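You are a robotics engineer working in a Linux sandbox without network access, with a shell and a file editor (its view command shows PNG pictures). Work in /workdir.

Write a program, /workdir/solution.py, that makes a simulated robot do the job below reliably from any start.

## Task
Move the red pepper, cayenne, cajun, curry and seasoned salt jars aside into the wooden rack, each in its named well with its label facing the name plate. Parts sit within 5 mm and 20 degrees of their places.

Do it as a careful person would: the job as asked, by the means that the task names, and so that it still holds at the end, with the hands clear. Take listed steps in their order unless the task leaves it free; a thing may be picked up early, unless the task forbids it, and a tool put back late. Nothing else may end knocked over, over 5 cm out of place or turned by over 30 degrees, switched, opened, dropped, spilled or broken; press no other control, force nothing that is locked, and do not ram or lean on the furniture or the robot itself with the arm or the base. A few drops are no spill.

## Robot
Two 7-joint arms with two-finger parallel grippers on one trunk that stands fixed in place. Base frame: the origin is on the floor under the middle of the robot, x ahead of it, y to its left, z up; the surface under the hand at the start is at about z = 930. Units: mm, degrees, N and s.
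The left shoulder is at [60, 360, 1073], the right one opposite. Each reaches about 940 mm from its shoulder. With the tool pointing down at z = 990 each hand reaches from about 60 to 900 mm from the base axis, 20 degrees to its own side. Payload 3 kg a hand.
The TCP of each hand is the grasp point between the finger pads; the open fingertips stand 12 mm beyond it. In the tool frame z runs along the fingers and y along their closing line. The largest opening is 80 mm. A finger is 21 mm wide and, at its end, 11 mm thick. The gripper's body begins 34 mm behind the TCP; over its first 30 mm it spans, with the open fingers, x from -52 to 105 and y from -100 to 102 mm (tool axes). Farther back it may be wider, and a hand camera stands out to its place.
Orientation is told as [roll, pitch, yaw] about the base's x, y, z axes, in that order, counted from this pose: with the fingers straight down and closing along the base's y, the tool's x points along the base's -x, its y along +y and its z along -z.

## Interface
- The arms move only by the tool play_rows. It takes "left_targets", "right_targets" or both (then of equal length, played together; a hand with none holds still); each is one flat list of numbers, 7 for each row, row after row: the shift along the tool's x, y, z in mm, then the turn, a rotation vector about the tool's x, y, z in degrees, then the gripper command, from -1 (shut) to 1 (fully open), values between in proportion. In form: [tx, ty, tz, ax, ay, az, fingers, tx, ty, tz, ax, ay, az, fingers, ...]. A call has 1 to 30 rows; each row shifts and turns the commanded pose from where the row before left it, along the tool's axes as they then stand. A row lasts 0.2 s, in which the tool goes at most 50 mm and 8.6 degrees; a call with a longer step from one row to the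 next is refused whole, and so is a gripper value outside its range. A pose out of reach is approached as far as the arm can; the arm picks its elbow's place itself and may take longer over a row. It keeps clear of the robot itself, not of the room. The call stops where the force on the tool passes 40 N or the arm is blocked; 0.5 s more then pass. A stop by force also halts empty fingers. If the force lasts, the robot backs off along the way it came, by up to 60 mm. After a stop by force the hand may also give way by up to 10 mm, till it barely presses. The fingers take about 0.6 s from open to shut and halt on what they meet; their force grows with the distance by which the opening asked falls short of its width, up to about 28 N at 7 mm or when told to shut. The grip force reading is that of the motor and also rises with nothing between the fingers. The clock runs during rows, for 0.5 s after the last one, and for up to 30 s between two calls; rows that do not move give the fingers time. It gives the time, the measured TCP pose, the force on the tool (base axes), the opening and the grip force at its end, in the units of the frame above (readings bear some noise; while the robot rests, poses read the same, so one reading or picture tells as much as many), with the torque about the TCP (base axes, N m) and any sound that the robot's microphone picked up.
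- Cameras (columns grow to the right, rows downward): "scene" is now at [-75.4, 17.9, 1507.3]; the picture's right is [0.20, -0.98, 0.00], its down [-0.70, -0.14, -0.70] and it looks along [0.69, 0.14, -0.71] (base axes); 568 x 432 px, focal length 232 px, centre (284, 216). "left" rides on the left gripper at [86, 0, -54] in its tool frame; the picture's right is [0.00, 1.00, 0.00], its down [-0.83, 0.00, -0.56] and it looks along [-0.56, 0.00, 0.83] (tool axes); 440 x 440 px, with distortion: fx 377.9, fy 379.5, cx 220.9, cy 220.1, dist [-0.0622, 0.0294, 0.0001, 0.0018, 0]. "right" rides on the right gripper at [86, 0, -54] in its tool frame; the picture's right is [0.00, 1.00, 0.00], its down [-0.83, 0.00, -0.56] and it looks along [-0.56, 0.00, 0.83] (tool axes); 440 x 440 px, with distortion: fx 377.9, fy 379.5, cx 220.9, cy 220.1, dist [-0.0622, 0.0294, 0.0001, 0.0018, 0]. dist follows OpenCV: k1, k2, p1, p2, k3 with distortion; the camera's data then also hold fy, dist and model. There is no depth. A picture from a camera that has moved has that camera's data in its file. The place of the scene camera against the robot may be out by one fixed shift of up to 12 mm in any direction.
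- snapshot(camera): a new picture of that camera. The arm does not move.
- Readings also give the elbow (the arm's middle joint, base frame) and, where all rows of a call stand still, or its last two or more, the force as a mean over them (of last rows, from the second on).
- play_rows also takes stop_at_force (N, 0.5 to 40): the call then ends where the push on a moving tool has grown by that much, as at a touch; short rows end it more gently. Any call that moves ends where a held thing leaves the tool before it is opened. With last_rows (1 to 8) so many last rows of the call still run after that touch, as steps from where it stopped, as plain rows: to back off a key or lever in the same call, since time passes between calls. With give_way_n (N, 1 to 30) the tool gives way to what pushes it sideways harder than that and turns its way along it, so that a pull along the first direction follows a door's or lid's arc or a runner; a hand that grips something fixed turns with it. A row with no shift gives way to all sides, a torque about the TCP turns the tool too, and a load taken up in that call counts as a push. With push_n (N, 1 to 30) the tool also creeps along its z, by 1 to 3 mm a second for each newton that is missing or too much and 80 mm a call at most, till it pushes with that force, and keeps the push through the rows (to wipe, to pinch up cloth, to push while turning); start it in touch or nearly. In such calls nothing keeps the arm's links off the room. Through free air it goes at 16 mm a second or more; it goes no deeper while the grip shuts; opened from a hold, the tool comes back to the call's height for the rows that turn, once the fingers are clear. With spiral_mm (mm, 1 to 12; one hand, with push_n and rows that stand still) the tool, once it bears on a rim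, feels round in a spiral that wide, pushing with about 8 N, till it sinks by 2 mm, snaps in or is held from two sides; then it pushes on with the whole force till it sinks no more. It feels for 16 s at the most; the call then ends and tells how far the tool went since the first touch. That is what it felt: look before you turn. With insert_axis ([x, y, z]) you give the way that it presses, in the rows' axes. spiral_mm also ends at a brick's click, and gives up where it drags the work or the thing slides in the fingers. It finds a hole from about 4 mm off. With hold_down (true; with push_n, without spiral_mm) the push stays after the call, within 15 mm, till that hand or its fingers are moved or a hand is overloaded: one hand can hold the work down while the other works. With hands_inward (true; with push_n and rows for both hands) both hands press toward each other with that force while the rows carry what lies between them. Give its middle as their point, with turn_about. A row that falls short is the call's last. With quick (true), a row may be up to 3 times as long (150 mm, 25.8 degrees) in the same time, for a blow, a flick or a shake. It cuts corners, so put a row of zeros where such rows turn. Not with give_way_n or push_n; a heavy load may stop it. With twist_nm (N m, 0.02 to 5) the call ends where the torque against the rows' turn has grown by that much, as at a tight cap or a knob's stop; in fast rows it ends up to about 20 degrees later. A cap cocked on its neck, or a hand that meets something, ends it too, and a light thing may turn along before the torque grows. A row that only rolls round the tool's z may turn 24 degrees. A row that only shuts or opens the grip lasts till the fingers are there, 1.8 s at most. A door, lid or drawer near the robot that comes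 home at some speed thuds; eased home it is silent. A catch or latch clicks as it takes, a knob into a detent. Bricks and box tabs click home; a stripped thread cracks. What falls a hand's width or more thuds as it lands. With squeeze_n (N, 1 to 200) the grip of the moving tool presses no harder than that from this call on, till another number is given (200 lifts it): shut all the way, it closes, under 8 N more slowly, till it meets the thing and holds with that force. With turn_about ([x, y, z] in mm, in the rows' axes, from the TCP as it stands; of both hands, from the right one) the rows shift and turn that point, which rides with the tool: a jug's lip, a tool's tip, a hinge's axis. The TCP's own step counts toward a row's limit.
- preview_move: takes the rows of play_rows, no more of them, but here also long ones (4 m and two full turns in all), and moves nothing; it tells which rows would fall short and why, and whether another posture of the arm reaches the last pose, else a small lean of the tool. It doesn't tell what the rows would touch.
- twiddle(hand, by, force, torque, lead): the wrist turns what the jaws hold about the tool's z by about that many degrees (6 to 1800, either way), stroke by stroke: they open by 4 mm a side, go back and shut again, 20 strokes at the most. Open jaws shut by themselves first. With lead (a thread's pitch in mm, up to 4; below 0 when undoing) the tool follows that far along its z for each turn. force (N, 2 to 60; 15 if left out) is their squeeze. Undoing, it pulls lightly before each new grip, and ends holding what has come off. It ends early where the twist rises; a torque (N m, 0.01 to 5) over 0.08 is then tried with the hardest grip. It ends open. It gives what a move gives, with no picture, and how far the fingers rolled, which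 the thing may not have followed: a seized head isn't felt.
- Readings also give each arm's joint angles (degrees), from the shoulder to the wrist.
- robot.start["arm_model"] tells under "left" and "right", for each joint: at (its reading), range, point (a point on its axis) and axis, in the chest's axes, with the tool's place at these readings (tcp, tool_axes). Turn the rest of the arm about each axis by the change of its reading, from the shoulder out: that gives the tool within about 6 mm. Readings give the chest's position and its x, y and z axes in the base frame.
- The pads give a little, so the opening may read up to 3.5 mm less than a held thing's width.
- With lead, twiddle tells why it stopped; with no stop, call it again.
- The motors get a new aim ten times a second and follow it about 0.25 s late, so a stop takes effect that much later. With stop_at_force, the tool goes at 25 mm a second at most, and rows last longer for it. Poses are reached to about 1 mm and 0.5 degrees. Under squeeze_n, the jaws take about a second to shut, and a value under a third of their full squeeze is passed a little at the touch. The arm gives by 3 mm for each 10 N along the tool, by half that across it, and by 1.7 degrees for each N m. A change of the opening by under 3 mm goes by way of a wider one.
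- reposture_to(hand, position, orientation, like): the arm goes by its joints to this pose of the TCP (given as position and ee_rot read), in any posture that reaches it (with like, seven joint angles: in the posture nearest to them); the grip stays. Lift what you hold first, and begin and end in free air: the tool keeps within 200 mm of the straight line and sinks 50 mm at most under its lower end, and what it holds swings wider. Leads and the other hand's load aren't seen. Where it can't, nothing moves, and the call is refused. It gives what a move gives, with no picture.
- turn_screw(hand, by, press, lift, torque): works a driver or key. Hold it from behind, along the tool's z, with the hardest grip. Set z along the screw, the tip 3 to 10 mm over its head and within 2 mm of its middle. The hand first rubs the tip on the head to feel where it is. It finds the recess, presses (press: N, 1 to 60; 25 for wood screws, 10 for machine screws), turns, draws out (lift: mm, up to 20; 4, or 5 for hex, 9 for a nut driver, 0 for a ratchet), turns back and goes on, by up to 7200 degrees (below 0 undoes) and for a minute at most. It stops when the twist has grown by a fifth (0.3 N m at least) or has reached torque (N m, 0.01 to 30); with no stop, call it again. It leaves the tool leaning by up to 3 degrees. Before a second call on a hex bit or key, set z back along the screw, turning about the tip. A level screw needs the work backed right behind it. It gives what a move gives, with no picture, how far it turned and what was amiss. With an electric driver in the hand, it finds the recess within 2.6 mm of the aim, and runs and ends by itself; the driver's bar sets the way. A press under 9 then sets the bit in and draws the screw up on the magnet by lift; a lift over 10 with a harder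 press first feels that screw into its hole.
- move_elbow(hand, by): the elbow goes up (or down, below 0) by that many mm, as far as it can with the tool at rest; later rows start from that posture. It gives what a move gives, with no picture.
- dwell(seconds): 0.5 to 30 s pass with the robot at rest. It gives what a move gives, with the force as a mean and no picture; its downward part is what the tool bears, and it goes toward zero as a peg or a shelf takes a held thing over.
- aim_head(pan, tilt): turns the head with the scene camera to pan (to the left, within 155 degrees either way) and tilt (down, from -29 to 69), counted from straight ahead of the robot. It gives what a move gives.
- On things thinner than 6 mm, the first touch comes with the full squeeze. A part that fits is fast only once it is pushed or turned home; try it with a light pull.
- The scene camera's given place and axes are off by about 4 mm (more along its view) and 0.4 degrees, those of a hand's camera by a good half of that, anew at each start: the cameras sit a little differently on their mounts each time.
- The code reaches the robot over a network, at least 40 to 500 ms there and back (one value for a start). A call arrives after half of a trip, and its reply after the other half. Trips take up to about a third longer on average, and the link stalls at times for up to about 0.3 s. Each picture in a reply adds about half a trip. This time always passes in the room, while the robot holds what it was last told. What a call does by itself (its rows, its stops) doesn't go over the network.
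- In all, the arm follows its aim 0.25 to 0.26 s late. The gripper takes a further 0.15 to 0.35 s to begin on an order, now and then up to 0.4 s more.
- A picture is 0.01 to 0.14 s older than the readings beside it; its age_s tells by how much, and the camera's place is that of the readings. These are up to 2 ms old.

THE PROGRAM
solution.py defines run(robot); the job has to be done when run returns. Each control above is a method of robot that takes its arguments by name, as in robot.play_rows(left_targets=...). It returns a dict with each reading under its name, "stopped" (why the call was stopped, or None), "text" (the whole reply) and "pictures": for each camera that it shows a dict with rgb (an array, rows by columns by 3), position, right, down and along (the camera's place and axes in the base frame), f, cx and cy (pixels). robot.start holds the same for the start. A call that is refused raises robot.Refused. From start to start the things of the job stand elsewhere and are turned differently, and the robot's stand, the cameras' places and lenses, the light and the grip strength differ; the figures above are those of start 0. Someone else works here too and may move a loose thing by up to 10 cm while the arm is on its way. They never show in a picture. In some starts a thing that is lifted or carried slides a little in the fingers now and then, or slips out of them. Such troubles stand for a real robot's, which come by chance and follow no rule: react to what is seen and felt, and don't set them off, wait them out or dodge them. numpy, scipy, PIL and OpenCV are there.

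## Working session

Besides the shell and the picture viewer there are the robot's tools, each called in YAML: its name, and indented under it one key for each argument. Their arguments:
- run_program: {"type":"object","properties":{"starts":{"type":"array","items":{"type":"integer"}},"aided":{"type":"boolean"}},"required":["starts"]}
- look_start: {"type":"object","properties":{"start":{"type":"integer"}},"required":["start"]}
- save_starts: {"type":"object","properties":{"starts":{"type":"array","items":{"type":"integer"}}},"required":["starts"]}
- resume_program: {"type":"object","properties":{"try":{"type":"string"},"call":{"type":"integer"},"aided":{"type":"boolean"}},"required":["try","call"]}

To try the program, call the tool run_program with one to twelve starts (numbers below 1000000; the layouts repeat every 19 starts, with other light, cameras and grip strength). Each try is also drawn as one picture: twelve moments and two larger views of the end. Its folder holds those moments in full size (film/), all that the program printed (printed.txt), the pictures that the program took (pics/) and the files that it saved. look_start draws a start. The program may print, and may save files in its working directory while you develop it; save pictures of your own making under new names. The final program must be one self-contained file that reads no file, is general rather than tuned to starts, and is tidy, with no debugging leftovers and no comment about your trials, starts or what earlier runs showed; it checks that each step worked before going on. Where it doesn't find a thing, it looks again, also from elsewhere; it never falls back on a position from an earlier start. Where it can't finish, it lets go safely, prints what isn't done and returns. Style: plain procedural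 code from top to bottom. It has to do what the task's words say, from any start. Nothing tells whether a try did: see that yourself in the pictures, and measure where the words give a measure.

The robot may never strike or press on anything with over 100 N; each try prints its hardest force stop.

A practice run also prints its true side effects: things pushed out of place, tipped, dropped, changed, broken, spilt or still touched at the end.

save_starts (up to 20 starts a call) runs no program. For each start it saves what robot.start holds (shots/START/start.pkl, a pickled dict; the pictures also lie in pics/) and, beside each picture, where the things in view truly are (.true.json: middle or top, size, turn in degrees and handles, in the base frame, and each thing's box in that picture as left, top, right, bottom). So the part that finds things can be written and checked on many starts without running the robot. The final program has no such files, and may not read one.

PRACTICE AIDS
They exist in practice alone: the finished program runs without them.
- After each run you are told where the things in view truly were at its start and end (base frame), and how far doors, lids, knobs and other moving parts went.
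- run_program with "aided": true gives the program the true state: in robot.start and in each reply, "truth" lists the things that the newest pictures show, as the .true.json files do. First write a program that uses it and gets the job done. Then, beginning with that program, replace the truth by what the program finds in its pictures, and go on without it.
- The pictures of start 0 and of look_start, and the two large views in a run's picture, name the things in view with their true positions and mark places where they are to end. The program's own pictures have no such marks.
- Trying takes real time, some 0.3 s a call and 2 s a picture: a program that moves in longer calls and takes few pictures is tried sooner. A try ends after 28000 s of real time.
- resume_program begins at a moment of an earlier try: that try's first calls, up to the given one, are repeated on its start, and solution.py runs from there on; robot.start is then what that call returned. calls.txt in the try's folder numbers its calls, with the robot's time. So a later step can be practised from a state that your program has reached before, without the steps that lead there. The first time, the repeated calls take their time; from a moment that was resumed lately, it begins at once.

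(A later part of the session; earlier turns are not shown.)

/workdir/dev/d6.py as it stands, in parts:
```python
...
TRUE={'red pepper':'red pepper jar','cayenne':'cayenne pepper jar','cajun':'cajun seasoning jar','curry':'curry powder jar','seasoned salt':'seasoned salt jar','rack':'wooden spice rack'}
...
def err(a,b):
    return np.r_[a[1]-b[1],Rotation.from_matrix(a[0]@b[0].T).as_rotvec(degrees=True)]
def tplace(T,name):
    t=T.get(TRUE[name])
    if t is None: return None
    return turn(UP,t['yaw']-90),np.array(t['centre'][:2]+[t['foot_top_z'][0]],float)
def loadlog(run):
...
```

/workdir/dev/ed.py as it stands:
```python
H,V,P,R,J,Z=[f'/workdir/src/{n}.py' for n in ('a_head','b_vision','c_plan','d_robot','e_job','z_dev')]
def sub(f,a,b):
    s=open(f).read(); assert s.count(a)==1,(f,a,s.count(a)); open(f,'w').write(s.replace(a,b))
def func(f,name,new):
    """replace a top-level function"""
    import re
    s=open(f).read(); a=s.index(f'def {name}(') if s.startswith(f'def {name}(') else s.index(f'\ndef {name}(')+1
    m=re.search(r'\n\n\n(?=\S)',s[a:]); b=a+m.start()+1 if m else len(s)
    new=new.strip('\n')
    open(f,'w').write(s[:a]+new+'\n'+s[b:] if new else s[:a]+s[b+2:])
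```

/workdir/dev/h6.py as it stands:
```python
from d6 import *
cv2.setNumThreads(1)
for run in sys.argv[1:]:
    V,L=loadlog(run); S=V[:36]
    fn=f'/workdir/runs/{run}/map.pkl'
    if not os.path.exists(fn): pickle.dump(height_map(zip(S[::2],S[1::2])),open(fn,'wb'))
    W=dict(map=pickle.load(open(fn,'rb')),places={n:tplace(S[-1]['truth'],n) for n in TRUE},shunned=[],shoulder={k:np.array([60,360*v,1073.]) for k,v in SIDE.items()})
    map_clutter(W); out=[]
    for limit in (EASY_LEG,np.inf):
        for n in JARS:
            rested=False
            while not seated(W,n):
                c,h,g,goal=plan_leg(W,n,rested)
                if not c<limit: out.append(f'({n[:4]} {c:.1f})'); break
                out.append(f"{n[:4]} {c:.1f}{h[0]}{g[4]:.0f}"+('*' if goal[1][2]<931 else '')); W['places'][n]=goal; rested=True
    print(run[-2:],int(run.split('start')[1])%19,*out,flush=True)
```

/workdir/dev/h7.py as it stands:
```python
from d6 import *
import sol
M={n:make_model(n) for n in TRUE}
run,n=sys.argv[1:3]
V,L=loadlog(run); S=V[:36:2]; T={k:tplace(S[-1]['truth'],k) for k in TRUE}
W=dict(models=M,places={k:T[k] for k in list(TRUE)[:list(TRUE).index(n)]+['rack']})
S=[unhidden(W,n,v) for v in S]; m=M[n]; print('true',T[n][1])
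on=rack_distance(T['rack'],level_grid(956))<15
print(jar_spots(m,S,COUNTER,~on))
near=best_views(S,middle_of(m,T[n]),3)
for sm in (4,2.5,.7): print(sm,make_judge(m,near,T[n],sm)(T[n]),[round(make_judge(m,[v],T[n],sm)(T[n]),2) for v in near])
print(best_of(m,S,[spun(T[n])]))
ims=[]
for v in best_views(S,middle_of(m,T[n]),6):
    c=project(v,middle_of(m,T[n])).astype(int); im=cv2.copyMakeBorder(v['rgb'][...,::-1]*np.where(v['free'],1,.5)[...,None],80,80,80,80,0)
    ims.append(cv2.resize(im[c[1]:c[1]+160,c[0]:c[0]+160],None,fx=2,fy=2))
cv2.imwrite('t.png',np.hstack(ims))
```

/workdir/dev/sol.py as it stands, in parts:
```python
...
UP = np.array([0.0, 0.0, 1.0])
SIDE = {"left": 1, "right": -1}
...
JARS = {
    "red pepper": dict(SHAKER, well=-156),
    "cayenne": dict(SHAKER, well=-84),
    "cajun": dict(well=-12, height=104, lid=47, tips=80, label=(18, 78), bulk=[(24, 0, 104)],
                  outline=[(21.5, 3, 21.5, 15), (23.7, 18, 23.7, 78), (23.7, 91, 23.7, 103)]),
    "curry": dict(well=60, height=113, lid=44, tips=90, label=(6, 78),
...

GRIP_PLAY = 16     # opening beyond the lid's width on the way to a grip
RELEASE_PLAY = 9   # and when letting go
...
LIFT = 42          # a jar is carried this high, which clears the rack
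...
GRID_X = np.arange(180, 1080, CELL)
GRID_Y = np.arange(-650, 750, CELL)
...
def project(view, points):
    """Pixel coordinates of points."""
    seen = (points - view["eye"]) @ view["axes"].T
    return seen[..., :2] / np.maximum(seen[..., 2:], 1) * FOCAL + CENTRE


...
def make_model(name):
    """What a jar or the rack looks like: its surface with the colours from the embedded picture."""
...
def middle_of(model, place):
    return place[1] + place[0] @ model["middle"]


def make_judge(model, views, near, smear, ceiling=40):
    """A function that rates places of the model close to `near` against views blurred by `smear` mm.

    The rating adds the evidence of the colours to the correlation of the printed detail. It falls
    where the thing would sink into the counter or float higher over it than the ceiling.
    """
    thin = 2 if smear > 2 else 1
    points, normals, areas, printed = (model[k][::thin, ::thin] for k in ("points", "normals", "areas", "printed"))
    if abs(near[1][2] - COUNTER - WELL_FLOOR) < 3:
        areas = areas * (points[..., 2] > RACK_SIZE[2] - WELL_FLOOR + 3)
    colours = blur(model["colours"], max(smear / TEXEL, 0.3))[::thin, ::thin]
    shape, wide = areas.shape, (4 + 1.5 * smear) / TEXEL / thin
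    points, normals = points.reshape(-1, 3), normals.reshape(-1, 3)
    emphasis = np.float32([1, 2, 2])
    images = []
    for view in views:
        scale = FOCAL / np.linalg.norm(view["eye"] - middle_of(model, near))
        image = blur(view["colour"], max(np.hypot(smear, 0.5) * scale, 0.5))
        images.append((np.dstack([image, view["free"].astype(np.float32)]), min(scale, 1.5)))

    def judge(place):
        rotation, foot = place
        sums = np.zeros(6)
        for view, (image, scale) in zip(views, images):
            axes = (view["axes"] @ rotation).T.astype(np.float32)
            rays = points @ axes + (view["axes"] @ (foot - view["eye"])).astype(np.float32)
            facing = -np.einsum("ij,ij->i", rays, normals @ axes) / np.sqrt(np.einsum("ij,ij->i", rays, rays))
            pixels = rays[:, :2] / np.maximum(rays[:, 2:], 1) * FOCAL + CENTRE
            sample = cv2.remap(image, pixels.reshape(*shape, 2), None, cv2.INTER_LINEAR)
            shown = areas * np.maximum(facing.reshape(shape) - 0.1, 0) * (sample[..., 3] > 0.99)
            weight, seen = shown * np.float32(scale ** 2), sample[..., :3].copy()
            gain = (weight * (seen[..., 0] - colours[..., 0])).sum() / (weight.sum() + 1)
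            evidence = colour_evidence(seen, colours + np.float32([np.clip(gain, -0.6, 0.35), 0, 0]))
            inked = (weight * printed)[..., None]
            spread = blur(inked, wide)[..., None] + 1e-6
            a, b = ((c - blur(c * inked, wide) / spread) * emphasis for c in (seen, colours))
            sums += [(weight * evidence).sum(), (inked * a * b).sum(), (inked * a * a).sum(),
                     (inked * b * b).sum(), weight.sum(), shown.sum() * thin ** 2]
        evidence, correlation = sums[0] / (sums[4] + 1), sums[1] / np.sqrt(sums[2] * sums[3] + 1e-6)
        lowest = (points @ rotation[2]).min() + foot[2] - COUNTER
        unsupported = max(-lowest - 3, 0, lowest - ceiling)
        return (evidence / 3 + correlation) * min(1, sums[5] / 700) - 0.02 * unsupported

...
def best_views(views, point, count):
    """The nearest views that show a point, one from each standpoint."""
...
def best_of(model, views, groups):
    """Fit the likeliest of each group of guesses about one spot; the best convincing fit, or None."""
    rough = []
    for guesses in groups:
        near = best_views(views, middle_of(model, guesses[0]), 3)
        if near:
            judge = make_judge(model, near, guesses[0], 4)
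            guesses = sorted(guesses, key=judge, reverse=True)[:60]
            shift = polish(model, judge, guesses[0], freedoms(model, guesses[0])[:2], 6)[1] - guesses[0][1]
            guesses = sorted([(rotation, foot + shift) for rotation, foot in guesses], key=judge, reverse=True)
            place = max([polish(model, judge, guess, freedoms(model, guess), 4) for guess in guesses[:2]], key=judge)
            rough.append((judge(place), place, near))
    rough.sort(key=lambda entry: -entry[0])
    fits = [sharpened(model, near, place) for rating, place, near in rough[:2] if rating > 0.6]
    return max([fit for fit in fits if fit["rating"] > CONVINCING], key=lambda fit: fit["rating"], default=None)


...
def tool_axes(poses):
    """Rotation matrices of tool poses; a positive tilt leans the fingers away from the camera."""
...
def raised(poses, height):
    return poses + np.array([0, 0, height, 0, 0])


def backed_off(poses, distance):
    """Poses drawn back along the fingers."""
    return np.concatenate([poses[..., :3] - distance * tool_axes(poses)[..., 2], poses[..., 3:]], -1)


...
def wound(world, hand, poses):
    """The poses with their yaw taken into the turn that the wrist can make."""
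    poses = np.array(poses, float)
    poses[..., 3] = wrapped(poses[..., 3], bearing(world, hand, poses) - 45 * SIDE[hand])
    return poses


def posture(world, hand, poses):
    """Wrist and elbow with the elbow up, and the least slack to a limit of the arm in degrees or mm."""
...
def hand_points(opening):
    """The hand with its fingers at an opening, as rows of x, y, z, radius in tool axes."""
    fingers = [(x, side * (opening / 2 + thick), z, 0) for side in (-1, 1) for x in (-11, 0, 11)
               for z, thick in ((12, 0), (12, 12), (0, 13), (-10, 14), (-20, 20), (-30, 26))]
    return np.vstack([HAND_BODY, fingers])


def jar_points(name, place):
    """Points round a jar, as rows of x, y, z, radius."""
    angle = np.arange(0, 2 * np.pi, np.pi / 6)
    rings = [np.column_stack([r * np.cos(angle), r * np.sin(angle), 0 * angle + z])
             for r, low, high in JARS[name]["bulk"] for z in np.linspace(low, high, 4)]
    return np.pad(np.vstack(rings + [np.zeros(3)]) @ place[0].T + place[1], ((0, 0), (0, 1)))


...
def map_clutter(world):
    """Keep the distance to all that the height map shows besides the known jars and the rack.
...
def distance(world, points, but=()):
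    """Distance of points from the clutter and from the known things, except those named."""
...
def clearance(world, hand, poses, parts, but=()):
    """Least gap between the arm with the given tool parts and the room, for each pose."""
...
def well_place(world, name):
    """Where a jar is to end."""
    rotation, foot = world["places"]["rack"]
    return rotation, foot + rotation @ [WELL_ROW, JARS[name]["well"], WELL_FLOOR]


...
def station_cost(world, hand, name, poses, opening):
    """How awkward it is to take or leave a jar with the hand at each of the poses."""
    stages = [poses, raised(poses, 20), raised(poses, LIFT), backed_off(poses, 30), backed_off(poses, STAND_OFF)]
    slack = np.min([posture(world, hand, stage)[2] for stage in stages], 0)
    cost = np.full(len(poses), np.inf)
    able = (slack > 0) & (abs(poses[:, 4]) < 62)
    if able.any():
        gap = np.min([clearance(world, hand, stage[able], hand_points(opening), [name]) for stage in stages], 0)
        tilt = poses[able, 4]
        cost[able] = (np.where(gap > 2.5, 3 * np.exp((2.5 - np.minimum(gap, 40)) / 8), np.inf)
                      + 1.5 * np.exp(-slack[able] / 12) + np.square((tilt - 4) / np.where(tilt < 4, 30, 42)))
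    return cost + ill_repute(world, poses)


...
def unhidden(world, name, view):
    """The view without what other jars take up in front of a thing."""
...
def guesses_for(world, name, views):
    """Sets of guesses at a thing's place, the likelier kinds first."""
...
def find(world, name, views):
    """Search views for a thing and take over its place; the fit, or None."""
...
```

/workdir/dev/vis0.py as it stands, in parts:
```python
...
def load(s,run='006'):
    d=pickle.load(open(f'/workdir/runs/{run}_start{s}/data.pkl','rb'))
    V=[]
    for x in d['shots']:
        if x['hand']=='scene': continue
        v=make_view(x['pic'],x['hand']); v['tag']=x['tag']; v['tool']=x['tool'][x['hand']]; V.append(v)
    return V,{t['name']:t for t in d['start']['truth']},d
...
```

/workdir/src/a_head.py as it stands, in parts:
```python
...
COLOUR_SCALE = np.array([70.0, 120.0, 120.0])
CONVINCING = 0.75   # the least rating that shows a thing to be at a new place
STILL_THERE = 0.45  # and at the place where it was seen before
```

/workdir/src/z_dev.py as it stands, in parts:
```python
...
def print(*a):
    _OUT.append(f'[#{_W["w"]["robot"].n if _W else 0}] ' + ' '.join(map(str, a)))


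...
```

View /workdir/dev/t.png

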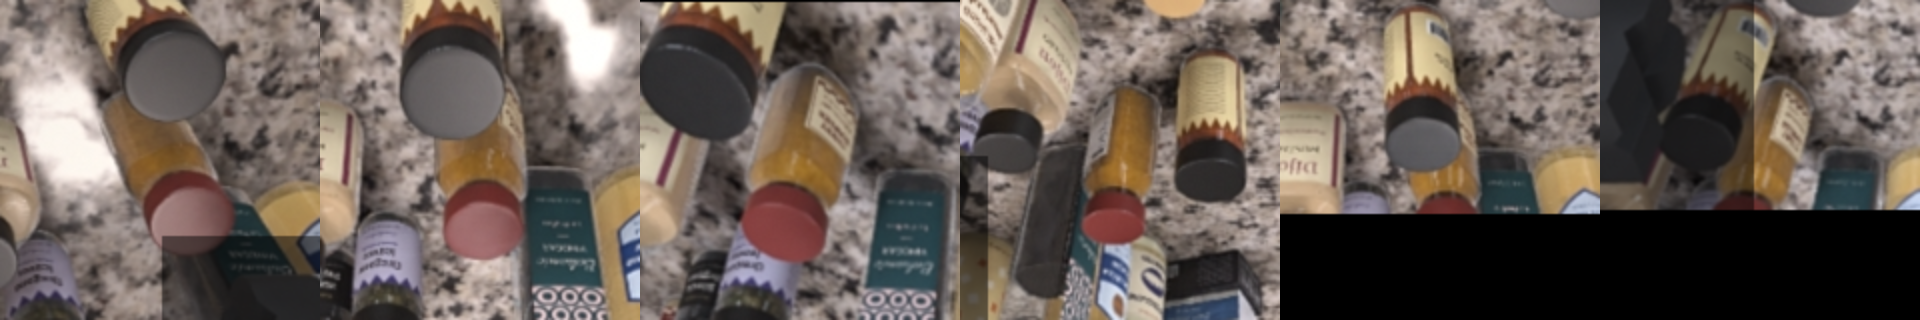

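```bash
cd /workdir/dev && export OMP_NUM_THREADS=1 OPENBLAS_NUM_THREADS=1 && cat > h8.py <<'E'
from d6 import *
import sol
run='010_start59'; n='red pepper'
V,L=loadlog(run); S=V[:36]; T=S[-1]['truth']
for k,t in T.items():
    if np.hypot(t['centre'][0]-800,t['centre'][1])<260: print(k,t['centre'],t['size'],t['yaw'],t['foot_top_z'])
W=dict(map=pickle.load(open(f'/workdir/runs/{run}/map.pkl','rb')),places={n:tplace(T,n) for n in TRUE},shunned=[],shoulder={k:np.array([60,360*v,1073.]) for k,v in SIDE.items()})
map_clutter(W)
for k in JARS:
    if k!=n: W['places'][k]=well_place(W,k)
pl=W['places'][n]
for hand in SIDE:
  for up in (0,8):
    P=np.array([(0,0,0,y,t) for y in np.arange(0,360,3.75) for t in range(-72,85,6)],float)
    ax=tool_axes(P); P[:,:3]=pl[1]+(83+up+12*abs(ax[:,2,2])+10.5*abs(ax[:,2,0]))[:,None]*UP
    P=wound(W,hand,P); st=[P,raised(P,20),raised(P,LIFT),backed_off(P,30),backed_off(P,60)]
    sl=np.min([posture(W,hand,s)[2] for s in st],0); P=P[sl>-5]; st=[s[sl>-5] for s in st]; sl=sl[sl>-5]
    G=np.array([clearance(W,hand,s,hand_points(64),[n]) for s in st]); g=G.min(0)
    for i in np.argsort(-g)[:4]:
        parts=hand_points(64); pts=P[i,:3]+parts[:,:3]@tool_axes(P[i]).T; d=distance(W,pts,[n])-parts[:,3]
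        print(hand,up,P[i],G[:,i].round(1),'slack',sl[i].round(),parts[d.argmin()],pts[d.argmin()].round())
h=W['map']['top']; hs=(W['clutter']==0).sum(0)*5+935
im=cv2.applyColorMap(np.clip((hs-930),0,255).astype('u1'),cv2.COLORMAP_JET); i0,j0=np.searchsorted(GRID_Y,-200),np.searchsorted(GRID_X,620)
im=cv2.resize(im[i0:i0+88,j0:j0+88],None,fx=5,fy=5,interpolation=0); cv2.circle(im,(int(pl[1][0]-620+2),int(pl[1][1]+200+2)),24,(255,255,255),1)
v=best_views(S,pl[1],2)
cv2.imwrite('t.png',np.hstack([im[::-1],v[0]['rgb'][::-1,::-1,::-1],v[1]['rgb'][::-1,::-1,::-1]]))
E
python3 h8.py
```

```text
red pepper jar [824.0, 19.0, 982.0] [48.0, 48.0, 103.0] 7.0 [930.0, 1033.0]
cayenne pepper jar [597.0, 131.0, 982.0] [48.0, 48.0, 103.0] 177.0 [930.0, 1033.0]
cajun seasoning jar [693.0, 51.0, 980.0] [47.0, 47.0, 101.0] -162.0 [930.0, 1031.0]
curry powder jar [805.0, 148.0, 985.0] [48.0, 48.0, 110.0] 26.0 [930.0, 1040.0]
cayenne pepper jar lid [597.0, 131.0, 1029.0] [49.0, 49.0, 16.0] 177.0 [1021.0, 1037.0]
cajun seasoning jar lid [693.0, 51.0, 1027.0] [48.0, 48.0, 14.0] -162.0 [1020.0, 1034.0]
red pepper jar lid [824.0, 19.0, 1029.0] [49.0, 49.0, 16.0] 7.0 [1021.0, 1037.0]
dijon mustard bottle cap [828.0, -65.0, 1045.0] [40.0, 40.0, 20.0] -89.0 [1035.0, 1055.0]
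stone ground mustard bottle cap [827.0, -140.0, 1086.0] [35.0, 34.0, 19.0] -92.0 [1076.0, 1095.0]
curry powder jar lid [805.0, 148.0, 1036.0] [45.0, 44.0, 14.0] 26.0 [1029.0, 1043.0]
dijon mustard bottle [828.0, -65.0, 991.0] [74.0, 46.0, 121.0] -89.0 [930.0, 1051.0]
stone ground mustard bottle [827.0, -140.0, 1011.0] [72.0, 43.0, 162.0] -92.0 [930.0, 1092.0]
balsamic vinegar bottle [886.0, 96.0, 1062.0] [54.0, 54.0, 264.0] -93.0 [930.0, 1194.0]
white wine vinegar bottle [891.0, 159.0, 1062.0] [68.0, 68.0, 264.0] -85.0 [930.0, 1194.0]
tallow jar lid [897.0, 236.0, 1045.0] [73.0, 72.0, 15.0] -77.0 [1037.0, 1052.0]
balsamic vinegar bottle cap [886.0, 96.0, 1187.0] [33.0, 33.0, 21.0] -93.0 [1176.0, 1197.0]
white wine vinegar bottle cap [891.0, 159.0, 1188.0] [33.0, 32.0, 20.0] -85.0 [1178.0, 1198.0]
turmeric jar lid [938.0, -171.0, 1042.0] [48.0, 47.0, 15.0] -122.0 [1034.0, 1049.0]
oregano jar lid [922.0, -17.0, 1027.0] [50.0, 50.0, 16.0] -76.0 [1019.0, 1035.0]
left 0 [ 824.     19.   1028.09 -195.    -60.  ] [ 2.   3.1  3.1 16.5 41.5] slack -5.0 [ 0. 44. 12.  0.] [ 823.  -26. 1022.]
left 0 [ 824.     19.   1028.09 -191.25  -60.  ] [ 1.9  2.8  2.8 16.9 44.8] slack -4.0 [-11.  44.  12.   0.] [ 820.  -25. 1013.]
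left 0 [ 824.     19.   1028.55 -195.    -54.  ] [ 1.8  2.8  2.8 14.6 37.9] slack -4.0 [ 0. 44. 12.  0.] [ 822.  -26. 1021.]
left 0 [ 824.     19.   1028.55 -191.25  -54.  ] [ 1.8  3.   3.  17.5 41.2] slack -4.0 [ 0. 44. 12.  0.] [ 825.  -26. 1021.]
left 8 [ 824.     19.   1036.94 -191.25  -42.  ] [ 3.   3.   3.  13.5 32.9] slack 2.0 [ 11. -45.   0.   0.] [ 841.   62. 1044.]
left 8 [ 824.     19.   1036.94  -11.25   42.  ] [ 3.   3.   3.  13.5 32.9] slack 2.0 [-11.  45.   0.   0.] [ 841.   62. 1044.]
left 8 [ 824.     19.   1036.83  -11.25   48.  ] [ 2.8  3.   3.  15.5 37.2] slack -4.0 [ 11. -44.  12.   0.] [ 817.  -24. 1021.]
left 8 [ 824.     19.   1036.83 -191.25  -48.  ] [ 2.8  3.   3.  15.5 37.2] slack -4.0 [-11.  44.  12.   0.] [ 817.  -24. 1021.]
right 0 [ 824.     19.   1026.69  153.75  -72.  ] [ 2.7  2.8  3.1 10.9 37.2] slack 21.0 [-11.  44.  12.   0.] [ 812.  -24. 1013.]
right 0 [ 824.     19.   1027.47  157.5   -66.  ] [ 2.5  3.1  3.1 12.3 37.8] slack 25.0 [ 0. 44. 12.  0.] [ 817.  -26. 1023.]
right 0 [ 824.     19.   1027.47  -22.5    66.  ] [ 2.5  3.1  3.1 12.3 37.8] slack -3.0 [  0. -44.  12.   0.] [ 817.  -26. 1023.]
right 0 [ 824.     19.   1026.69  157.5   -72.  ] [ 2.2  3.   3.  13.9 40.6] slack 28.0 [-11.  44.  12.   0.] [ 815.  -25. 1013.]
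right 8 [ 824.     19.   1035.47  -22.5    66.  ] [ 3.1  3.1  3.1 12.3 37.8] slack -2.0 [ 11. -44.  12.   0.] [ 813.  -24. 1021.]
right 8 [ 824.     19.   1035.47  157.5   -66.  ] [ 3.1  3.1  3.1 12.3 37.8] slack 24.0 [-11.  44.  12.   0.] [ 813.  -24. 1021.]
right 8 [ 824.     19.   1036.94  168.75  -42.  ] [ 3.   3.   3.  13.5 32.9] slack 18.0 [ 11. -45.   0.   0.] [ 841.   62. 1044.]
right 8 [ 824.     19.   1036.94  -11.25   42.  ] [ 3.   3.   3.  13.5 32.9] slack 18.0 [-11.  45.   0.   0.] [ 841.   62. 1044.]
```

View /workdir/dev/t.png

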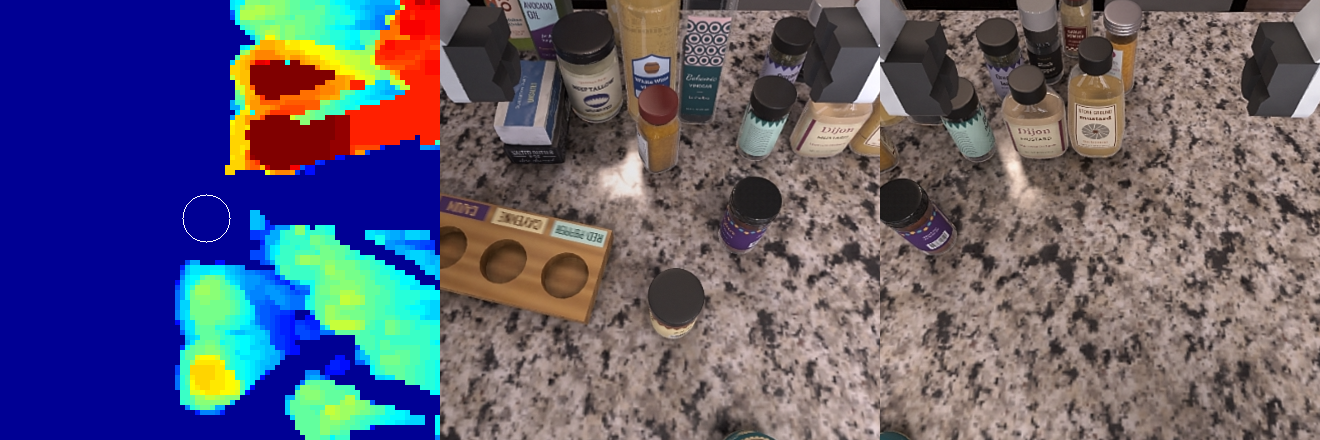

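```bash
cd /workdir && python3 - <<'E'
import sys; sys.path.insert(0,'dev')
from ed import *
sub(H,'GRIP_PLAY = 16 ','GRIP_PLAY = 12 ')
sub(P,'''(np.where(gap > 2.5, 3 * np.exp((2.5 - np.minimum(gap, 40)) / 8), np.inf)''','''(np.where(gap > -2, 3 * np.exp((2.5 - np.minimum(gap, 40)) / 8) + np.maximum(3 - gap, 0), np.inf)''')
sub(V,'''    emphasis = np.float32([1, 2, 2])
''','''    emphasis = np.float32([1, 2, 2])
    glare = np.where((normals[:, 2] > 0.9) & (model["name"] in JARS), 0, -9).reshape(shape).astype(np.float32)
''')
sub(V,'''            inked = (weight''','''            evidence = np.maximum(evidence, glare)
            inked = (weight''')
sub(V,'''    The rating adds the evidence of the colours to the correlation of the printed detail. It falls
    where the thing would sink into the counter or float higher over it than the ceiling.''',
'''    The rating adds the evidence of the colours to the correlation of the printed detail; a lid's top
    may glare and never counts against. It falls where the thing would sink into the counter or float
    higher over it than the ceiling.''')
E
python3 dev/build.py; cd dev; export OMP_NUM_THREADS=1 OPENBLAS_NUM_THREADS=1; python3 h6.py 010_start59 009_start45 009_start46 009_start48 009_start49 010_start51; python3 h7.py 010_start55 curry 2>&1 | head -6
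cat > f7.py <<'E'
from d6 import *
cv2.setNumThreads(1)
M={n:make_model(n) for n in TRUE}
for run in sys.argv[1:]:
    V,L=loadlog(run); S=V[:36]; T={n:tplace(S[-1]['truth'],n) for n in TRUE}; S=S[::2]
    W=dict(models=M,places={}); out=[]
    for n in ('rack',*JARS):
        f=find(W,n,S)
        if f is None: out.append(n+' NONE'); continue
        e=err(f['place'],T[n]); out.append(f"{f['rating']:.2f}/{f['lead']:.2f}"+(f' {n} {e.round(1)}' if abs(e[:3]).max()>2 or abs(e[3:]).max()>4 else ''))
    print(run[-2:],*out,flush=True)
E
(python3 f7.py 009_start4{2,3,4,5,6,7,8,9} > a.txt 2>&1 & python3 f7.py 010_start5{0,1,2,3,4,5,6,9} > b.txt 2>&1; wait); cat a.txt b.txt
```

```text
59 2 (red  9.1) caye 0.6l0 caju 0.8l12 curr 2.9l24 seas 1.4l12 red  5.9r48* red  0.8l0
45 7 red  0.5l0 caye 0.6r0 caju 0.7l0 curr 2.6r12 seas 3.3r0
46 8 red  0.8l0 caye 0.8l0 caju 3.5r0 curr 1.2r0 seas 1.4l24
48 10 red  0.5r0 caye 0.7l0 caju 1.8l12 curr 3.5r36 seas 1.2l12
49 11 red  0.5l0 caye 0.8r12 caju 3.0r12 curr 1.1r0 seas 1.7l-15
51 13 red  1.0l12 caye 1.0l12 caju 0.6l12 curr 0.6r0* curr 0.6l0 seas 3.3l0
[ WARN:0@7.866] global loadsave.cpp:1063 imwrite_ Unsupported depth image for selected encoder is fallbacked to CV_8U.
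true [760. -57. 930.]
[array([765., -55., 930.]), array([ 875., -280.,  930.]), array([ 825., -230.,  930.]), array([1040.,   95.,  930.])]
4 0.8444386037926528 [np.float64(0.88), np.float64(0.3), np.float64(1.27)]
2.5 0.7845906383678721 [np.float64(0.76), np.float64(0.24), np.float64(1.26)]
0.7 0.7048731480834858 [np.float64(0.62), np.float64(0.26), np.float64(1.16)]
42 1.68/1.00 1.50/0.65 1.35/0.52 1.14/0.16 1.19/0.29 1.50/0.21
43 1.55/1.00 1.25/0.34 1.40/0.12 1.18/0.29 1.06/0.22 1.43/0.26
44 1.62/1.00 1.53/0.62 1.51/0.18 1.12/0.58 1.25/0.42 1.36/0.14
45 1.70/1.00 1.36/0.40 1.39/0.62 1.15/0.33 1.15/0.42 1.58/0.32
46 1.61/1.00 1.43/0.58 1.35/0.08 1.36/0.28 1.19/0.29 1.53/0.34
47 1.67/1.00 1.39/0.36 1.44/0.09 1.29/0.49 1.29/0.27 1.45/0.14
48 1.66/1.00 1.31/0.39 1.33/0.40 1.34/0.24 1.26/0.53 1.56/0.23
49 1.59/1.00 1.39/0.45 1.28/0.23 1.13/0.39 0.92/0.43 1.46/0.23
50 1.58/1.00 1.31/0.31 1.33/0.64 1.09/0.22 1.17/0.50 1.50/0.30
51 1.65/1.00 1.34/0.35 1.29/0.47 1.12/0.56 1.27/0.62 1.45/0.26
52 1.65/1.00 1.48/0.42 1.33/0.36 1.44/0.52 1.16/0.30 1.56/0.29
53 1.60/1.00 1.40/0.55 1.18/0.30 0.93/0.14 1.26/0.53 1.48/0.26
54 1.54/1.00 1.23/0.28 1.36/0.24 1.30/0.21 1.03/0.14 1.48/0.22
55 1.62/1.00 1.43/0.59 1.38/0.47 1.08/0.19 curry NONE 1.53/0.25
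56 1.59/1.00 1.44/0.49 1.36/0.50 1.24/0.45 1.19/0.49 1.49/0.24
59 1.68/1.00 1.17/0.08 1.30/0.42 1.29/0.30 1.36/0.37 1.54/0.34
```

```bash
cd /workdir && python3 - <<'E'
import sys; sys.path.insert(0,'dev')
from ed import *
sub(V,'''middle_of(model, guesses[0]), 3)''','''middle_of(model, guesses[0]), 4)''')
sub(V,'''            rough.append((judge(place), place, near))
''','''            near = sorted(near, key=lambda view: -make_judge(model, [view], place, 4)(place))[:3]
            rough.append((make_judge(model, near, place, 4)(place), place, near))
''')
E
python3 dev/build.py; cd dev; export OMP_NUM_THREADS=1 OPENBLAS_NUM_THREADS=1
cat > f7b.py <<'E'
from d6 import *
import sol
cv2.setNumThreads(1); sol.CONVINCING=0.3
M={n:make_model(n) for n in TRUE}
for run in sys.argv[1:]:
    V,L=loadlog(run); S=V[:36]; T={n:tplace(S[-1]['truth'],n) for n in TRUE}; S=S[::2]; out=[]
    for n in ('curry','cayenne'):
        W=dict(models=M,places={k:p for k,p in T.items() if k!=n}); U=[]
        for v in S:
            fr=v['free'].copy(); pts=jar_points(n,T[n])[:,:3]
            if ((pts-v['eye'])@v['axes'][2]).min()>20: cv2.fillConvexPoly(fr,cv2.convexHull(np.rint(project(v,pts)).astype('i4')),0)
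            U.append(unhidden(W,n,dict(v,free=fr)))
        for k,g in enumerate(guesses_for(W,n,U)):
            f=best_of(M[n],U,g)
            if f: out.append(f"{n} set{k} {f['rating']:.2f} {f['place'][1].round()}")
    print(run[-2:],*out,flush=True)
E
(python3 f7.py 009_start4{2,3,6,9} 010_start5{3,4,5,9} > a.txt 2>&1 & timeout 550 python3 f7b.py 010_start5{0,2,5,6} > b.txt 2>&1; wait); cat a.txt b.txt
```

```text
42 1.68/1.00 1.49/0.60 1.38/0.43 1.27/0.30 1.26/0.33 1.52/0.29
43 1.55/1.00 1.42/0.55 1.46/0.15 1.18/0.27 0.95/0.11 1.47/0.32
46 1.61/1.00 1.44/0.54 1.33/0.20 1.36/0.30 1.19/0.29 1.53/0.34
49 1.59/1.00 1.43/0.48 1.33/0.12 1.21/0.35 1.19/0.50 1.49/0.33
53 1.61/1.00 1.42/0.55 1.14/0.35 1.15/0.17 1.31/0.54 1.50/0.28
54 1.54/1.00 1.32/0.27 1.40/0.15 1.30/0.21 1.08/0.23 1.47/0.29
55 1.64/1.00 1.43/0.59 1.35/0.52 1.22/0.24 1.01/0.49 1.57/0.33
59 1.70/1.00 1.19/0.04 1.34/0.44 1.29/0.30 1.36/0.37 1.54/0.42
50 curry set0 0.56 [ 843. -224.  938.] curry set1 0.61 [ 876.  144. 1029.] curry set3 0.52 [ 431.  361. 1003.] cayenne set0 0.59 [1040.  134.  930.] cayenne set1 0.68 [978.  86. 993.] cayenne set3 0.38 [463. 454. 928.]
52 curry set0 0.44 [ 995. -272.  938.] curry set1 0.71 [ 906. -291. 1011.] curry set2 0.42 [499. 254. 938.] curry set3 0.49 [506. 141. 951.] cayenne set0 0.40 [ 886. -166.  956.] cayenne set1 0.36 [ 873. -115.  979.] cayenne set3 0.41 [486. 335. 930.]
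55 curry set1 0.80 [ 948. -279.  940.] curry set3 0.50 [ 486.  425. 1013.] cayenne set1 0.51 [ 981.   45. 1004.] cayenne set3 0.32 [544. 270. 931.]
56 curry set0 0.62 [ 745. -233.  961.] curry set1 0.52 [ 861.  115. 1014.] curry set3 0.54 [ 447.  378. 1033.] cayenne set0 0.53 [ 749. -155.  930.] cayenne set1 0.60 [ 939.   49. 1030.] cayenne set3 0.34 [392. 454. 931.]
```

```bash
cd /workdir && sed -i 's/^CONVINCING = 0.75  /CONVINCING = 0.8   /' src/a_head.py && grep -n CONVINCING src/a_head.py && python3 dev/build.py dev && python3 -c "import ast;ast.parse(open('solution.py').read())"
```

```text
79:CONVINCING = 0.8    # the least rating that shows a thing to be at a new place
```

run_program:
  starts: [57,58,59,60,61,62,63,64]
  aided: true

```text
start 57: the program ran to its end; ended at 494 s after 237 calls; force stops 0; side effects: none; picture: runs/013_start57/film.png
truly, at the start (base frame, mm): wooden spice rack middle [370.0, 195.0, 943.0], turned 73.0 degrees; red pepper jar middle [530.0, 147.0, 982.0], turned 158.0 degrees; cayenne pepper jar middle [572.0, 315.0, 982.0], turned -66.0 degrees; cajun seasoning jar middle [653.0, 139.0, 980.0], turned 55.0 degrees; curry powder jar middle [686.0, -2.0, 985.0], turned 88.0 degrees; seasoned salt jar middle [623.0, -119.0, 965.0], turned -75.0 degrees; cayenne pepper jar lid middle [572.0, 315.0, 1029.0], turned -66.0 degrees; red pepper jar lid middle [530.0, 147.0, 1029.0], turned 158.0 degrees; curry powder jar lid middle [686.0, -2.0, 1036.0], turned 88.0 degrees; seasoned salt jar cap middle [623.0, -119.0, 998.0], turned -75.0 degrees; cajun seasoning jar lid middle [653.0, 139.0, 1027.0], turned 55.0 degrees; white wine vinegar bottle cap middle [791.0, 109.0, 1188.0], turned -85.0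 degrees; dijon mustard bottle cap middle [728.0, -116.0, 1045.0], turned -89.0 degrees; stone ground mustard bottle cap middle [726.0, -190.0, 1086.0], turned -92.0 degrees; butter block middle [751.0, 259.0, 986.0], turned -91.0 degrees; balsamic vinegar bottle middle [786.0, 45.0, 1062.0], turned -93.0 degrees
truly, at the end (base frame, mm): wooden spice rack middle [370.0, 195.0, 943.0], turned 73.0 degrees; red pepper jar middle [314.0, 49.0, 990.0], turned 74.0 degrees; cayenne pepper jar middle [336.0, 118.0, 990.0], turned 72.0 degrees; cajun seasoning jar middle [357.0, 188.0, 988.0], turned 73.0 degrees; curry powder jar middle [378.0, 254.0, 993.0], turned 72.0 degrees; seasoned salt jar middle [402.0, 335.0, 973.0], turned 73.0 degrees; seasoned salt jar cap middle [402.0, 335.0, 1006.0], turned 73.0 degrees; curry powder jar lid middle [378.0, 254.0, 1044.0], turned 72.0 degrees
truly, parts that move: grinder head turns from 0 (shut) to 360 (open) degrees: -0 at the start, -0 to -0 on the way, -0 at the end
[#237] calls 237 pictures 90 sim 493.6 cpu 110

start 58: the program ran to its end; ended at 578 s after 238 calls; force stops 0; side effects: none; picture: runs/013_start58/film.png
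truly, at the start (base frame, mm): wooden spice rack middle [479.0, 318.0, 943.0], turned 47.0 degrees; red pepper jar middle [687.0, -262.0, 982.0], turned -37.0 degrees; cayenne pepper jar middle [652.0, 45.0, 982.0], turned 44.0 degrees; cajun seasoning jar middle [833.0, -453.0, 980.0], turned -87.0 degrees; curry powder jar middle [737.0, -389.0, 985.0], turned 165.0 degrees; seasoned salt jar middle [452.0, -40.0, 965.0], turned -46.0 degrees; seasoned salt jar cap middle [452.0, -40.0, 998.0], turned -46.0 degrees; cayenne pepper jar lid middle [652.0, 45.0, 1029.0], turned 44.0 degrees; red pepper jar lid middle [687.0, -262.0, 1029.0], turned -37.0 degrees; dijon mustard bottle cap middle [778.0, -215.0, 1045.0], turned -89.0 degrees; stone ground mustard bottle cap middle [777.0, -290.0, 1086.0], turned -92.0 degrees; white wine vinegar bottle cap middle [841.0, 9.0, 1188.0], turned -85.0 degrees; dijon mustard bottle middle [778.0, -215.0, 991.0], turned -89.0 degrees; butter block middle [801.0, 159.0, 986.0], turned -91.0 degrees; stone ground mustard bottle middle [777.0, -290.0, 1011.0], turned -92.0 degrees; balsamic vinegar bottle middle [836.0, -54.0, 1062.0], turned -93.0 degrees
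truly, at the end (base frame, mm): wooden spice rack middle [479.0, 318.0, 943.0], turned 47.0 degrees; red pepper jar middle [364.0, 210.0, 990.0], turned 47.0 degrees; cayenne pepper jar middle [413.0, 264.0, 990.0], turned 46.0 degrees; cajun seasoning jar middle [464.0, 317.0, 988.0], turned 47.0 degrees; curry powder jar middle [511.0, 370.0, 993.0], turned 49.0 degrees; seasoned salt jar middle [570.0, 431.0, 973.0], turned 48.0 degrees; curry powder jar lid middle [511.0, 370.0, 1044.0], turned 49.0 degrees; cajun seasoning jar lid middle [464.0, 317.0, 1035.0], turned 47.0 degrees; seasoned salt jar cap middle [570.0, 431.0, 1006.0], turned 48.0 degrees; cayenne pepper jar lid middle [413.0, 264.0, 1037.0], turned 46.0 degrees; red pepper jar lid middle [364.0, 210.0, 1037.0], turned 47.0 degrees
truly, parts that move: grinder head turns from 0 (shut) to 360 (open) degrees: -0 at the start, -0 to -0 on the way, -0 at the end
[#238] calls 238 pictures 91 sim 577.3 cpu 123

start 59: the program ran to its end; ended at 658 s after 259 calls; force stops 0; side effects: none; picture: runs/013_start59/film.png
truly, at the start (base frame, mm): wooden spice rack middle [681.0, 400.0, 943.0], turned 77.0 degrees; red pepper jar middle [824.0, 19.0, 982.0], turned 7.0 degrees; cayenne pepper jar middle [597.0, 131.0, 982.0], turned 177.0 degrees; cajun seasoning jar middle [693.0, 51.0, 980.0], turned -162.0 degrees; curry powder jar middle [805.0, 148.0, 985.0], turned 26.0 degrees; seasoned salt jar middle [453.0, 59.0, 965.0], turned 131.0 degrees; seasoned salt jar cap middle [453.0, 59.0, 998.0], turned 131.0 degrees; cayenne pepper jar lid middle [597.0, 131.0, 1029.0], turned 177.0 degrees; cajun seasoning jar lid middle [693.0, 51.0, 1027.0], turned -162.0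 degrees; red pepper jar lid middle [824.0, 19.0, 1029.0], turned 7.0 degrees; dijon mustard bottle cap middle [828.0, -65.0, 1045.0], turned -89.0 degrees; stone ground mustard bottle cap middle [827.0, -140.0, 1086.0], turned -92.0 degrees; curry powder jar lid middle [805.0, 148.0, 1036.0], turned 26.0 degrees; dijon mustard bottle middle [828.0, -65.0, 991.0], turned -89.0 degrees; stone ground mustard bottle middle [827.0, -140.0, 1011.0], turned -92.0 degrees
truly, at the end (base frame, mm): wooden spice rack middle [681.0, 400.0, 943.0], turned 77.0 degrees; red pepper jar middle [637.0, 251.0, 990.0], turned 78.0 degrees; cayenne pepper jar middle [652.0, 320.0, 990.0], turned 78.0 degrees; cajun seasoning jar middle [668.0, 391.0, 988.0], turned 78.0 degrees; curry powder jar middle [686.0, 459.0, 993.0], turned 76.0 degrees; seasoned salt jar middle [703.0, 543.0, 973.0], turned 77.0 degrees; curry powder jar lid middle [686.0, 459.0, 1044.0], turned 76.0 degrees; cajun seasoning jar lid middle [668.0, 391.0, 1035.0], turned 78.0 degrees; seasoned salt jar cap middle [703.0, 543.0, 1006.0], turned 77.0 degrees
truly, parts that move: grinder head turns from 0 (shut) to 360 (open) degrees: -0 at the start, -0 to -0 on the way, -0 at the end
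[#259] calls 259 pictures 101 sim 658.0 cpu 144

start 60: the program ran to its end; ended at 507 s after 237 calls; force stops 0; side effects: none; picture: runs/013_start60/film.png
truly, at the start (base frame, mm): wooden spice rack middle [502.0, 352.0, 943.0], turned 7.0 degrees; red pepper jar middle [551.0, 9.0, 982.0], turned 89.0 degrees; cayenne pepper jar middle [600.0, 198.0, 982.0], turned 143.0 degrees; cajun seasoning jar middle [690.0, 58.0, 980.0], turned -18.0 degrees; curry powder jar middle [714.0, -358.0, 985.0], turned -171.0 degrees; seasoned salt jar middle [691.0, -146.0, 965.0], turned 152.0 degrees; red pepper jar lid middle [551.0, 9.0, 1029.0], turned 89.0 degrees; cayenne pepper jar lid middle [600.0, 198.0, 1029.0], turned 143.0 degrees; cajun seasoning jar lid middle [690.0, 58.0, 1027.0], turned -18.0 degrees; seasoned salt jar cap middle [691.0, -146.0, 998.0], turned 152.0 degrees; dijon mustard bottle cap middle [778.0, -116.0, 1045.0], turned -89.0 degrees; stone ground mustard bottle cap middle [776.0, -190.0, 1086.0], turned -92.0 degrees; dijon mustard bottle middle [778.0, -116.0, 991.0], turned -89.0 degrees; stone ground mustard bottle middle [776.0, -190.0, 1011.0], turned -92.0 degrees; white wine vinegar bottle cap middle [841.0, 109.0, 1188.0], turned -85.0 degrees; balsamic vinegar bottle middle [836.0, 45.0, 1062.0], turned -93.0 degrees
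truly, at the end (base frame, mm): wooden spice rack middle [502.0, 352.0, 943.0], turned 7.0 degrees; red pepper jar middle [347.0, 341.0, 990.0], turned 7.0 degrees; cayenne pepper jar middle [416.0, 352.0, 990.0], turned 8.0 degrees; cajun seasoning jar middle [489.0, 360.0, 988.0], turned 6.0 degrees; curry powder jar middle [560.0, 369.0, 993.0], turned 8.0 degrees; seasoned salt jar middle [646.0, 379.0, 973.0], turned 7.0 degrees; cayenne pepper jar lid middle [416.0, 352.0, 1037.0], turned 8.0 degrees; red pepper jar lid middle [347.0, 341.0, 1037.0], turned 7.0 degrees; cajun seasoning jar lid middle [489.0, 360.0, 1035.0], turned 6.0 degrees; curry powder jar lid middle [560.0, 369.0, 1044.0], turned 8.0 degrees; seasoned salt jar cap middle [646.0, 379.0, 1006.0], turned 7.0 degrees
truly, parts that move: grinder head turns from 0 (shut) to 360 (open) degrees: -0 at the start, -0 to -0 on the way, -0 at the end
[#237] calls 237 pictures 91 sim 507.1 cpu 125

start 61: the program ran to its end; ended at 641 s after 262 calls; force stops 0; side effects: none; picture: runs/013_start61/film.png
truly, at the start (base frame, mm): wooden spice rack middle [425.0, 394.0, 943.0], turned 89.0 degrees; red pepper jar middle [558.0, 166.0, 982.0], turned -18.0 degrees; cayenne pepper jar middle [586.0, 315.0, 982.0], turned -144.0 degrees; cajun seasoning jar middle [581.0, -83.0, 980.0], turned -84.0 degrees; curry powder jar middle [753.0, -300.0, 985.0], turned -156.0 degrees; seasoned salt jar middle [625.0, -190.0, 965.0], turned -35.0 degrees; cajun seasoning jar lid middle [581.0, -83.0, 1027.0], turned -84.0 degrees; balsamic vinegar bottle cap middle [786.0, 45.0, 1187.0], turned -93.0 degrees; stone ground mustard bottle cap middle [726.0, -190.0, 1086.0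], turned -92.0 degrees; dijon mustard bottle cap middle [728.0, -116.0, 1045.0], turned -89.0 degrees; cayenne pepper jar lid middle [586.0, 315.0, 1029.0], turned -144.0 degrees; white wine vinegar bottle cap middle [791.0, 109.0, 1188.0], turned -85.0 degrees; seasoned salt jar cap middle [625.0, -190.0, 998.0], turned -35.0 degrees; dijon mustard bottle middle [728.0, -116.0, 991.0], turned -89.0 degrees; stone ground mustard bottle middle [726.0, -190.0, 1011.0], turned -92.0 degrees; red pepper jar lid middle [558.0, 166.0, 1029.0], turned -18.0 degrees
truly, at the end (base frame, mm): wooden spice rack middle [425.0, 394.0, 943.0], turned 89.0 degrees; red pepper jar middle [413.0, 239.0, 990.0], turned 90.0 degrees; cayenne pepper jar middle [413.0, 310.0, 990.0], turned 88.0 degrees; cajun seasoning jar middle [416.0, 383.0, 988.0], turned 89.0 degrees; curry powder jar middle [415.0, 456.0, 993.0], turned 90.0 degrees; seasoned salt jar middle [417.0, 538.0, 973.0], turned 90.0 degrees; curry powder jar lid middle [415.0, 456.0, 1044.0], turned 90.0 degrees; seasoned salt jar cap middle [417.0, 538.0, 1006.0], turned 90.0 degrees; cajun seasoning jar lid middle [416.0, 383.0, 1035.0], turned 89.0 degrees; cayenne pepper jar lid middle [413.0, 310.0, 1037.0], turned 88.0 degrees; red pepper jar lid middle [413.0, 239.0, 1037.0], turned 90.0 degrees
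truly, parts that move: grinder head turns from 0 (shut) to 360 (open) degrees: -0 at the start, -0 to -0 on the way, -0 at the end
[#262] calls 262 pictures 100 sim 640.6 cpu 127

start 62: the program ran to its end; ended at 459 s after 213 calls; force stops 0; side effects: none; picture: runs/013_start62/film.png
truly, at the start (base frame, mm): wooden spice rack middle [428.0, 427.0, 943.0], turned -98.0 degrees; red pepper jar middle [602.0, 360.0, 982.0], turned 97.0 degrees; cayenne pepper jar middle [609.0, 223.0, 982.0], turned -71.0 degrees; cajun seasoning jar middle [524.0, 184.0, 980.0], turned -97.0 degrees; curry powder jar middle [693.0, 57.0, 985.0], turned -66.0 degrees; seasoned salt jar middle [530.0, 27.0, 965.0], turned 32.0 degrees; seasoned salt jar cap middle [530.0, 27.0, 998.0], turned 32.0 degrees; cajun seasoning jar lid middle [524.0, 184.0, 1027.0], turned -97.0 degrees; curry powder jar lid middle [693.0, 57.0, 1036.0], turned -66.0 degrees; red pepper jar lid middle [602.0, 360.0, 1029.0], turned 97.0 degrees; stone ground mustard bottle cap middle [727.0, -140.0, 1086.0], turned -92.0 degrees; dijon mustard bottle cap middle [728.0, -65.0, 1045.0], turned -89.0 degrees; cayenne pepper jar lid middle [609.0, 223.0, 1029.0], turned -71.0 degrees; white wine vinegar bottle cap middle [791.0, 159.0, 1188.0], turned -85.0 degrees; dijon mustard bottle middle [728.0, -65.0, 991.0], turned -89.0 degrees; stone ground mustard bottle middle [727.0, -140.0, 1011.0], turned -92.0 degrees
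truly, at the end (base frame, mm): wooden spice rack middle [428.0, 427.0, 943.0], turned -98.0 degrees; red pepper jar middle [459.0, 579.0, 990.0], turned -99.0 degrees; cayenne pepper jar middle [451.0, 508.0, 990.0], turned -99.0 degrees; cajun seasoning jar middle [441.0, 436.0, 988.0], turned -99.0 degrees; curry powder jar middle [428.0, 364.0, 993.0], turned -98.0 degrees; seasoned salt jar middle [417.0, 283.0, 973.0], turned -98.0 degrees; red pepper jar lid middle [459.0, 579.0, 1037.0], turned -99.0 degrees; cayenne pepper jar lid middle [451.0, 508.0, 1037.0], turned -99.0 degrees; cajun seasoning jar lid middle [441.0, 436.0, 1035.0], turned -99.0 degrees; curry powder jar lid middle [428.0, 364.0, 1044.0], turned -98.0 degrees; seasoned salt jar cap middle [417.0, 283.0, 1006.0], turned -98.0 degrees
[#213] calls 213 pictures 82 sim 459.0 cpu 104

start 63: the program ran to its end; ended at 589 s after 237 calls; force stops 0; side effects: none; picture: runs/013_start63/film.png
truly, at the start (base frame, mm): wooden spice rack middle [526.0, 362.0, 943.0], turned -55.0 degrees; red pepper jar middle [699.0, -57.0, 982.0], turned 45.0 degrees; cayenne pepper jar middle [738.0, 46.0, 982.0], turned -79.0 degrees; cajun seasoning jar middle [580.0, 122.0, 980.0], turned 101.0 degrees; curry powder jar middle [584.0, -93.0, 985.0], turned 126.0 degrees; seasoned salt jar middle [384.0, 46.0, 965.0], turned -105.0 degrees; curry powder jar lid middle [584.0, -93.0, 1036.0], turned 126.0 degrees; stone ground mustard bottle cap middle [777.0, -190.0, 1086.0], turned -92.0 degrees; red pepper jar lid middle [699.0, -57.0, 1029.0], turned 45.0 degrees; dijon mustard bottle cap middle [778.0, -115.0, 1045.0], turned -89.0 degrees; stone ground mustard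 bottle middle [777.0, -190.0, 1011.0], turned -92.0 degrees; dijon mustard bottle middle [778.0, -115.0, 991.0], turned -89.0 degrees; cayenne pepper jar lid middle [738.0, 46.0, 1029.0], turned -79.0 degrees; balsamic vinegar bottle cap middle [836.0, 46.0, 1187.0], turned -93.0 degrees; oregano jar lid middle [872.0, -67.0, 1027.0], turned -76.0 degrees; balsamic vinegar bottle middle [836.0, 46.0, 1062.0], turned -93.0 degrees
truly, at the end (base frame, mm): wooden spice rack middle [526.0, 362.0, 943.0], turned -55.0 degrees; red pepper jar middle [444.0, 494.0, 990.0], turned -55.0 degrees; cayenne pepper jar middle [486.0, 438.0, 990.0], turned -55.0 degrees; cajun seasoning jar middle [527.0, 377.0, 988.0], turned -56.0 degrees; curry powder jar middle [568.0, 319.0, 993.0], turned -56.0 degrees; seasoned salt jar middle [616.0, 250.0, 973.0], turned -55.0 degrees; red pepper jar lid middle [444.0, 494.0, 1037.0], turned -55.0 degrees; cayenne pepper jar lid middle [486.0, 438.0, 1037.0], turned -55.0 degrees; cajun seasoning jar lid middle [527.0, 377.0, 1035.0], turned -56.0 degrees; curry powder jar lid middle [568.0, 319.0, 1044.0], turned -56.0 degrees
[#237] calls 237 pictures 93 sim 588.6 cpu 132

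start 64: the program ran to its end; ended at 456 s after 218 calls; force stops 0; side effects: none; picture: runs/013_start64/film.png
truly, at the start (base frame, mm): wooden spice rack middle [416.0, 146.0, 943.0], turned 93.0 degrees; red pepper jar middle [586.0, -100.0, 982.0], turned 144.0 degrees; cayenne pepper jar middle [537.0, 43.0, 982.0], turned 131.0 degrees; cajun seasoning jar middle [642.0, 165.0, 980.0], turned 175.0 degrees; curry powder jar middle [699.0, -168.0, 985.0], turned -114.0 degrees; seasoned salt jar middle [676.0, -319.0, 965.0], turned 159.0 degrees; cajun seasoning jar lid middle [642.0, 165.0, 1027.0], turned 175.0 degrees; curry powder jar lid middle [699.0, -168.0, 1036.0], turned -114.0 degrees; red pepper jar lid middle [586.0, -100.0, 1029.0], turned 144.0 degrees; stone ground mustard bottle cap middle [776.0, -240.0, 1086.0], turned -92.0 degrees; dijon mustard bottle cap middle [778.0, -166.0, 1045.0], turned -89.0 degrees; balsamic vinegar bottle cap middle [836.0, -5.0, 1187.0], turned -93.0 degrees; white wine vinegar bottle cap middle [841.0, 59.0, 1188.0], turned -85.0 degrees; butter block middle [801.0, 209.0, 986.0], turned -91.0 degrees; avocado oil bottle cap middle [928.0, 194.0, 1196.0], turned -93.0 degrees; tallow jar lid middle [847.0, 136.0, 1045.0], turned -77.0 degrees
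truly, at the end (base frame, mm): wooden spice rack middle [416.0, 146.0, 943.0], turned 93.0 degrees; red pepper jar middle [415.0, -12.0, 990.0], turned 93.0 degrees; cayenne pepper jar middle [411.0, 61.0, 990.0], turned 94.0 degrees; cajun seasoning jar middle [408.0, 133.0, 988.0], turned 94.0 degrees; curry powder jar middle [402.0, 205.0, 993.0], turned 95.0 degrees; seasoned salt jar middle [399.0, 289.0, 973.0], turned 94.0 degrees; seasoned salt jar cap middle [399.0, 289.0, 1006.0], turned 94.0 degrees; curry powder jar lid middle [402.0, 205.0, 1044.0], turned 95.0 degrees
truly, parts that move: grinder head turns from 0 (shut) to 360 (open) degrees: -0 at the start, -0 to -0 on the way, -0 at the end
[#218] calls 218 pictures 83 sim 455.7 cpu 117
```

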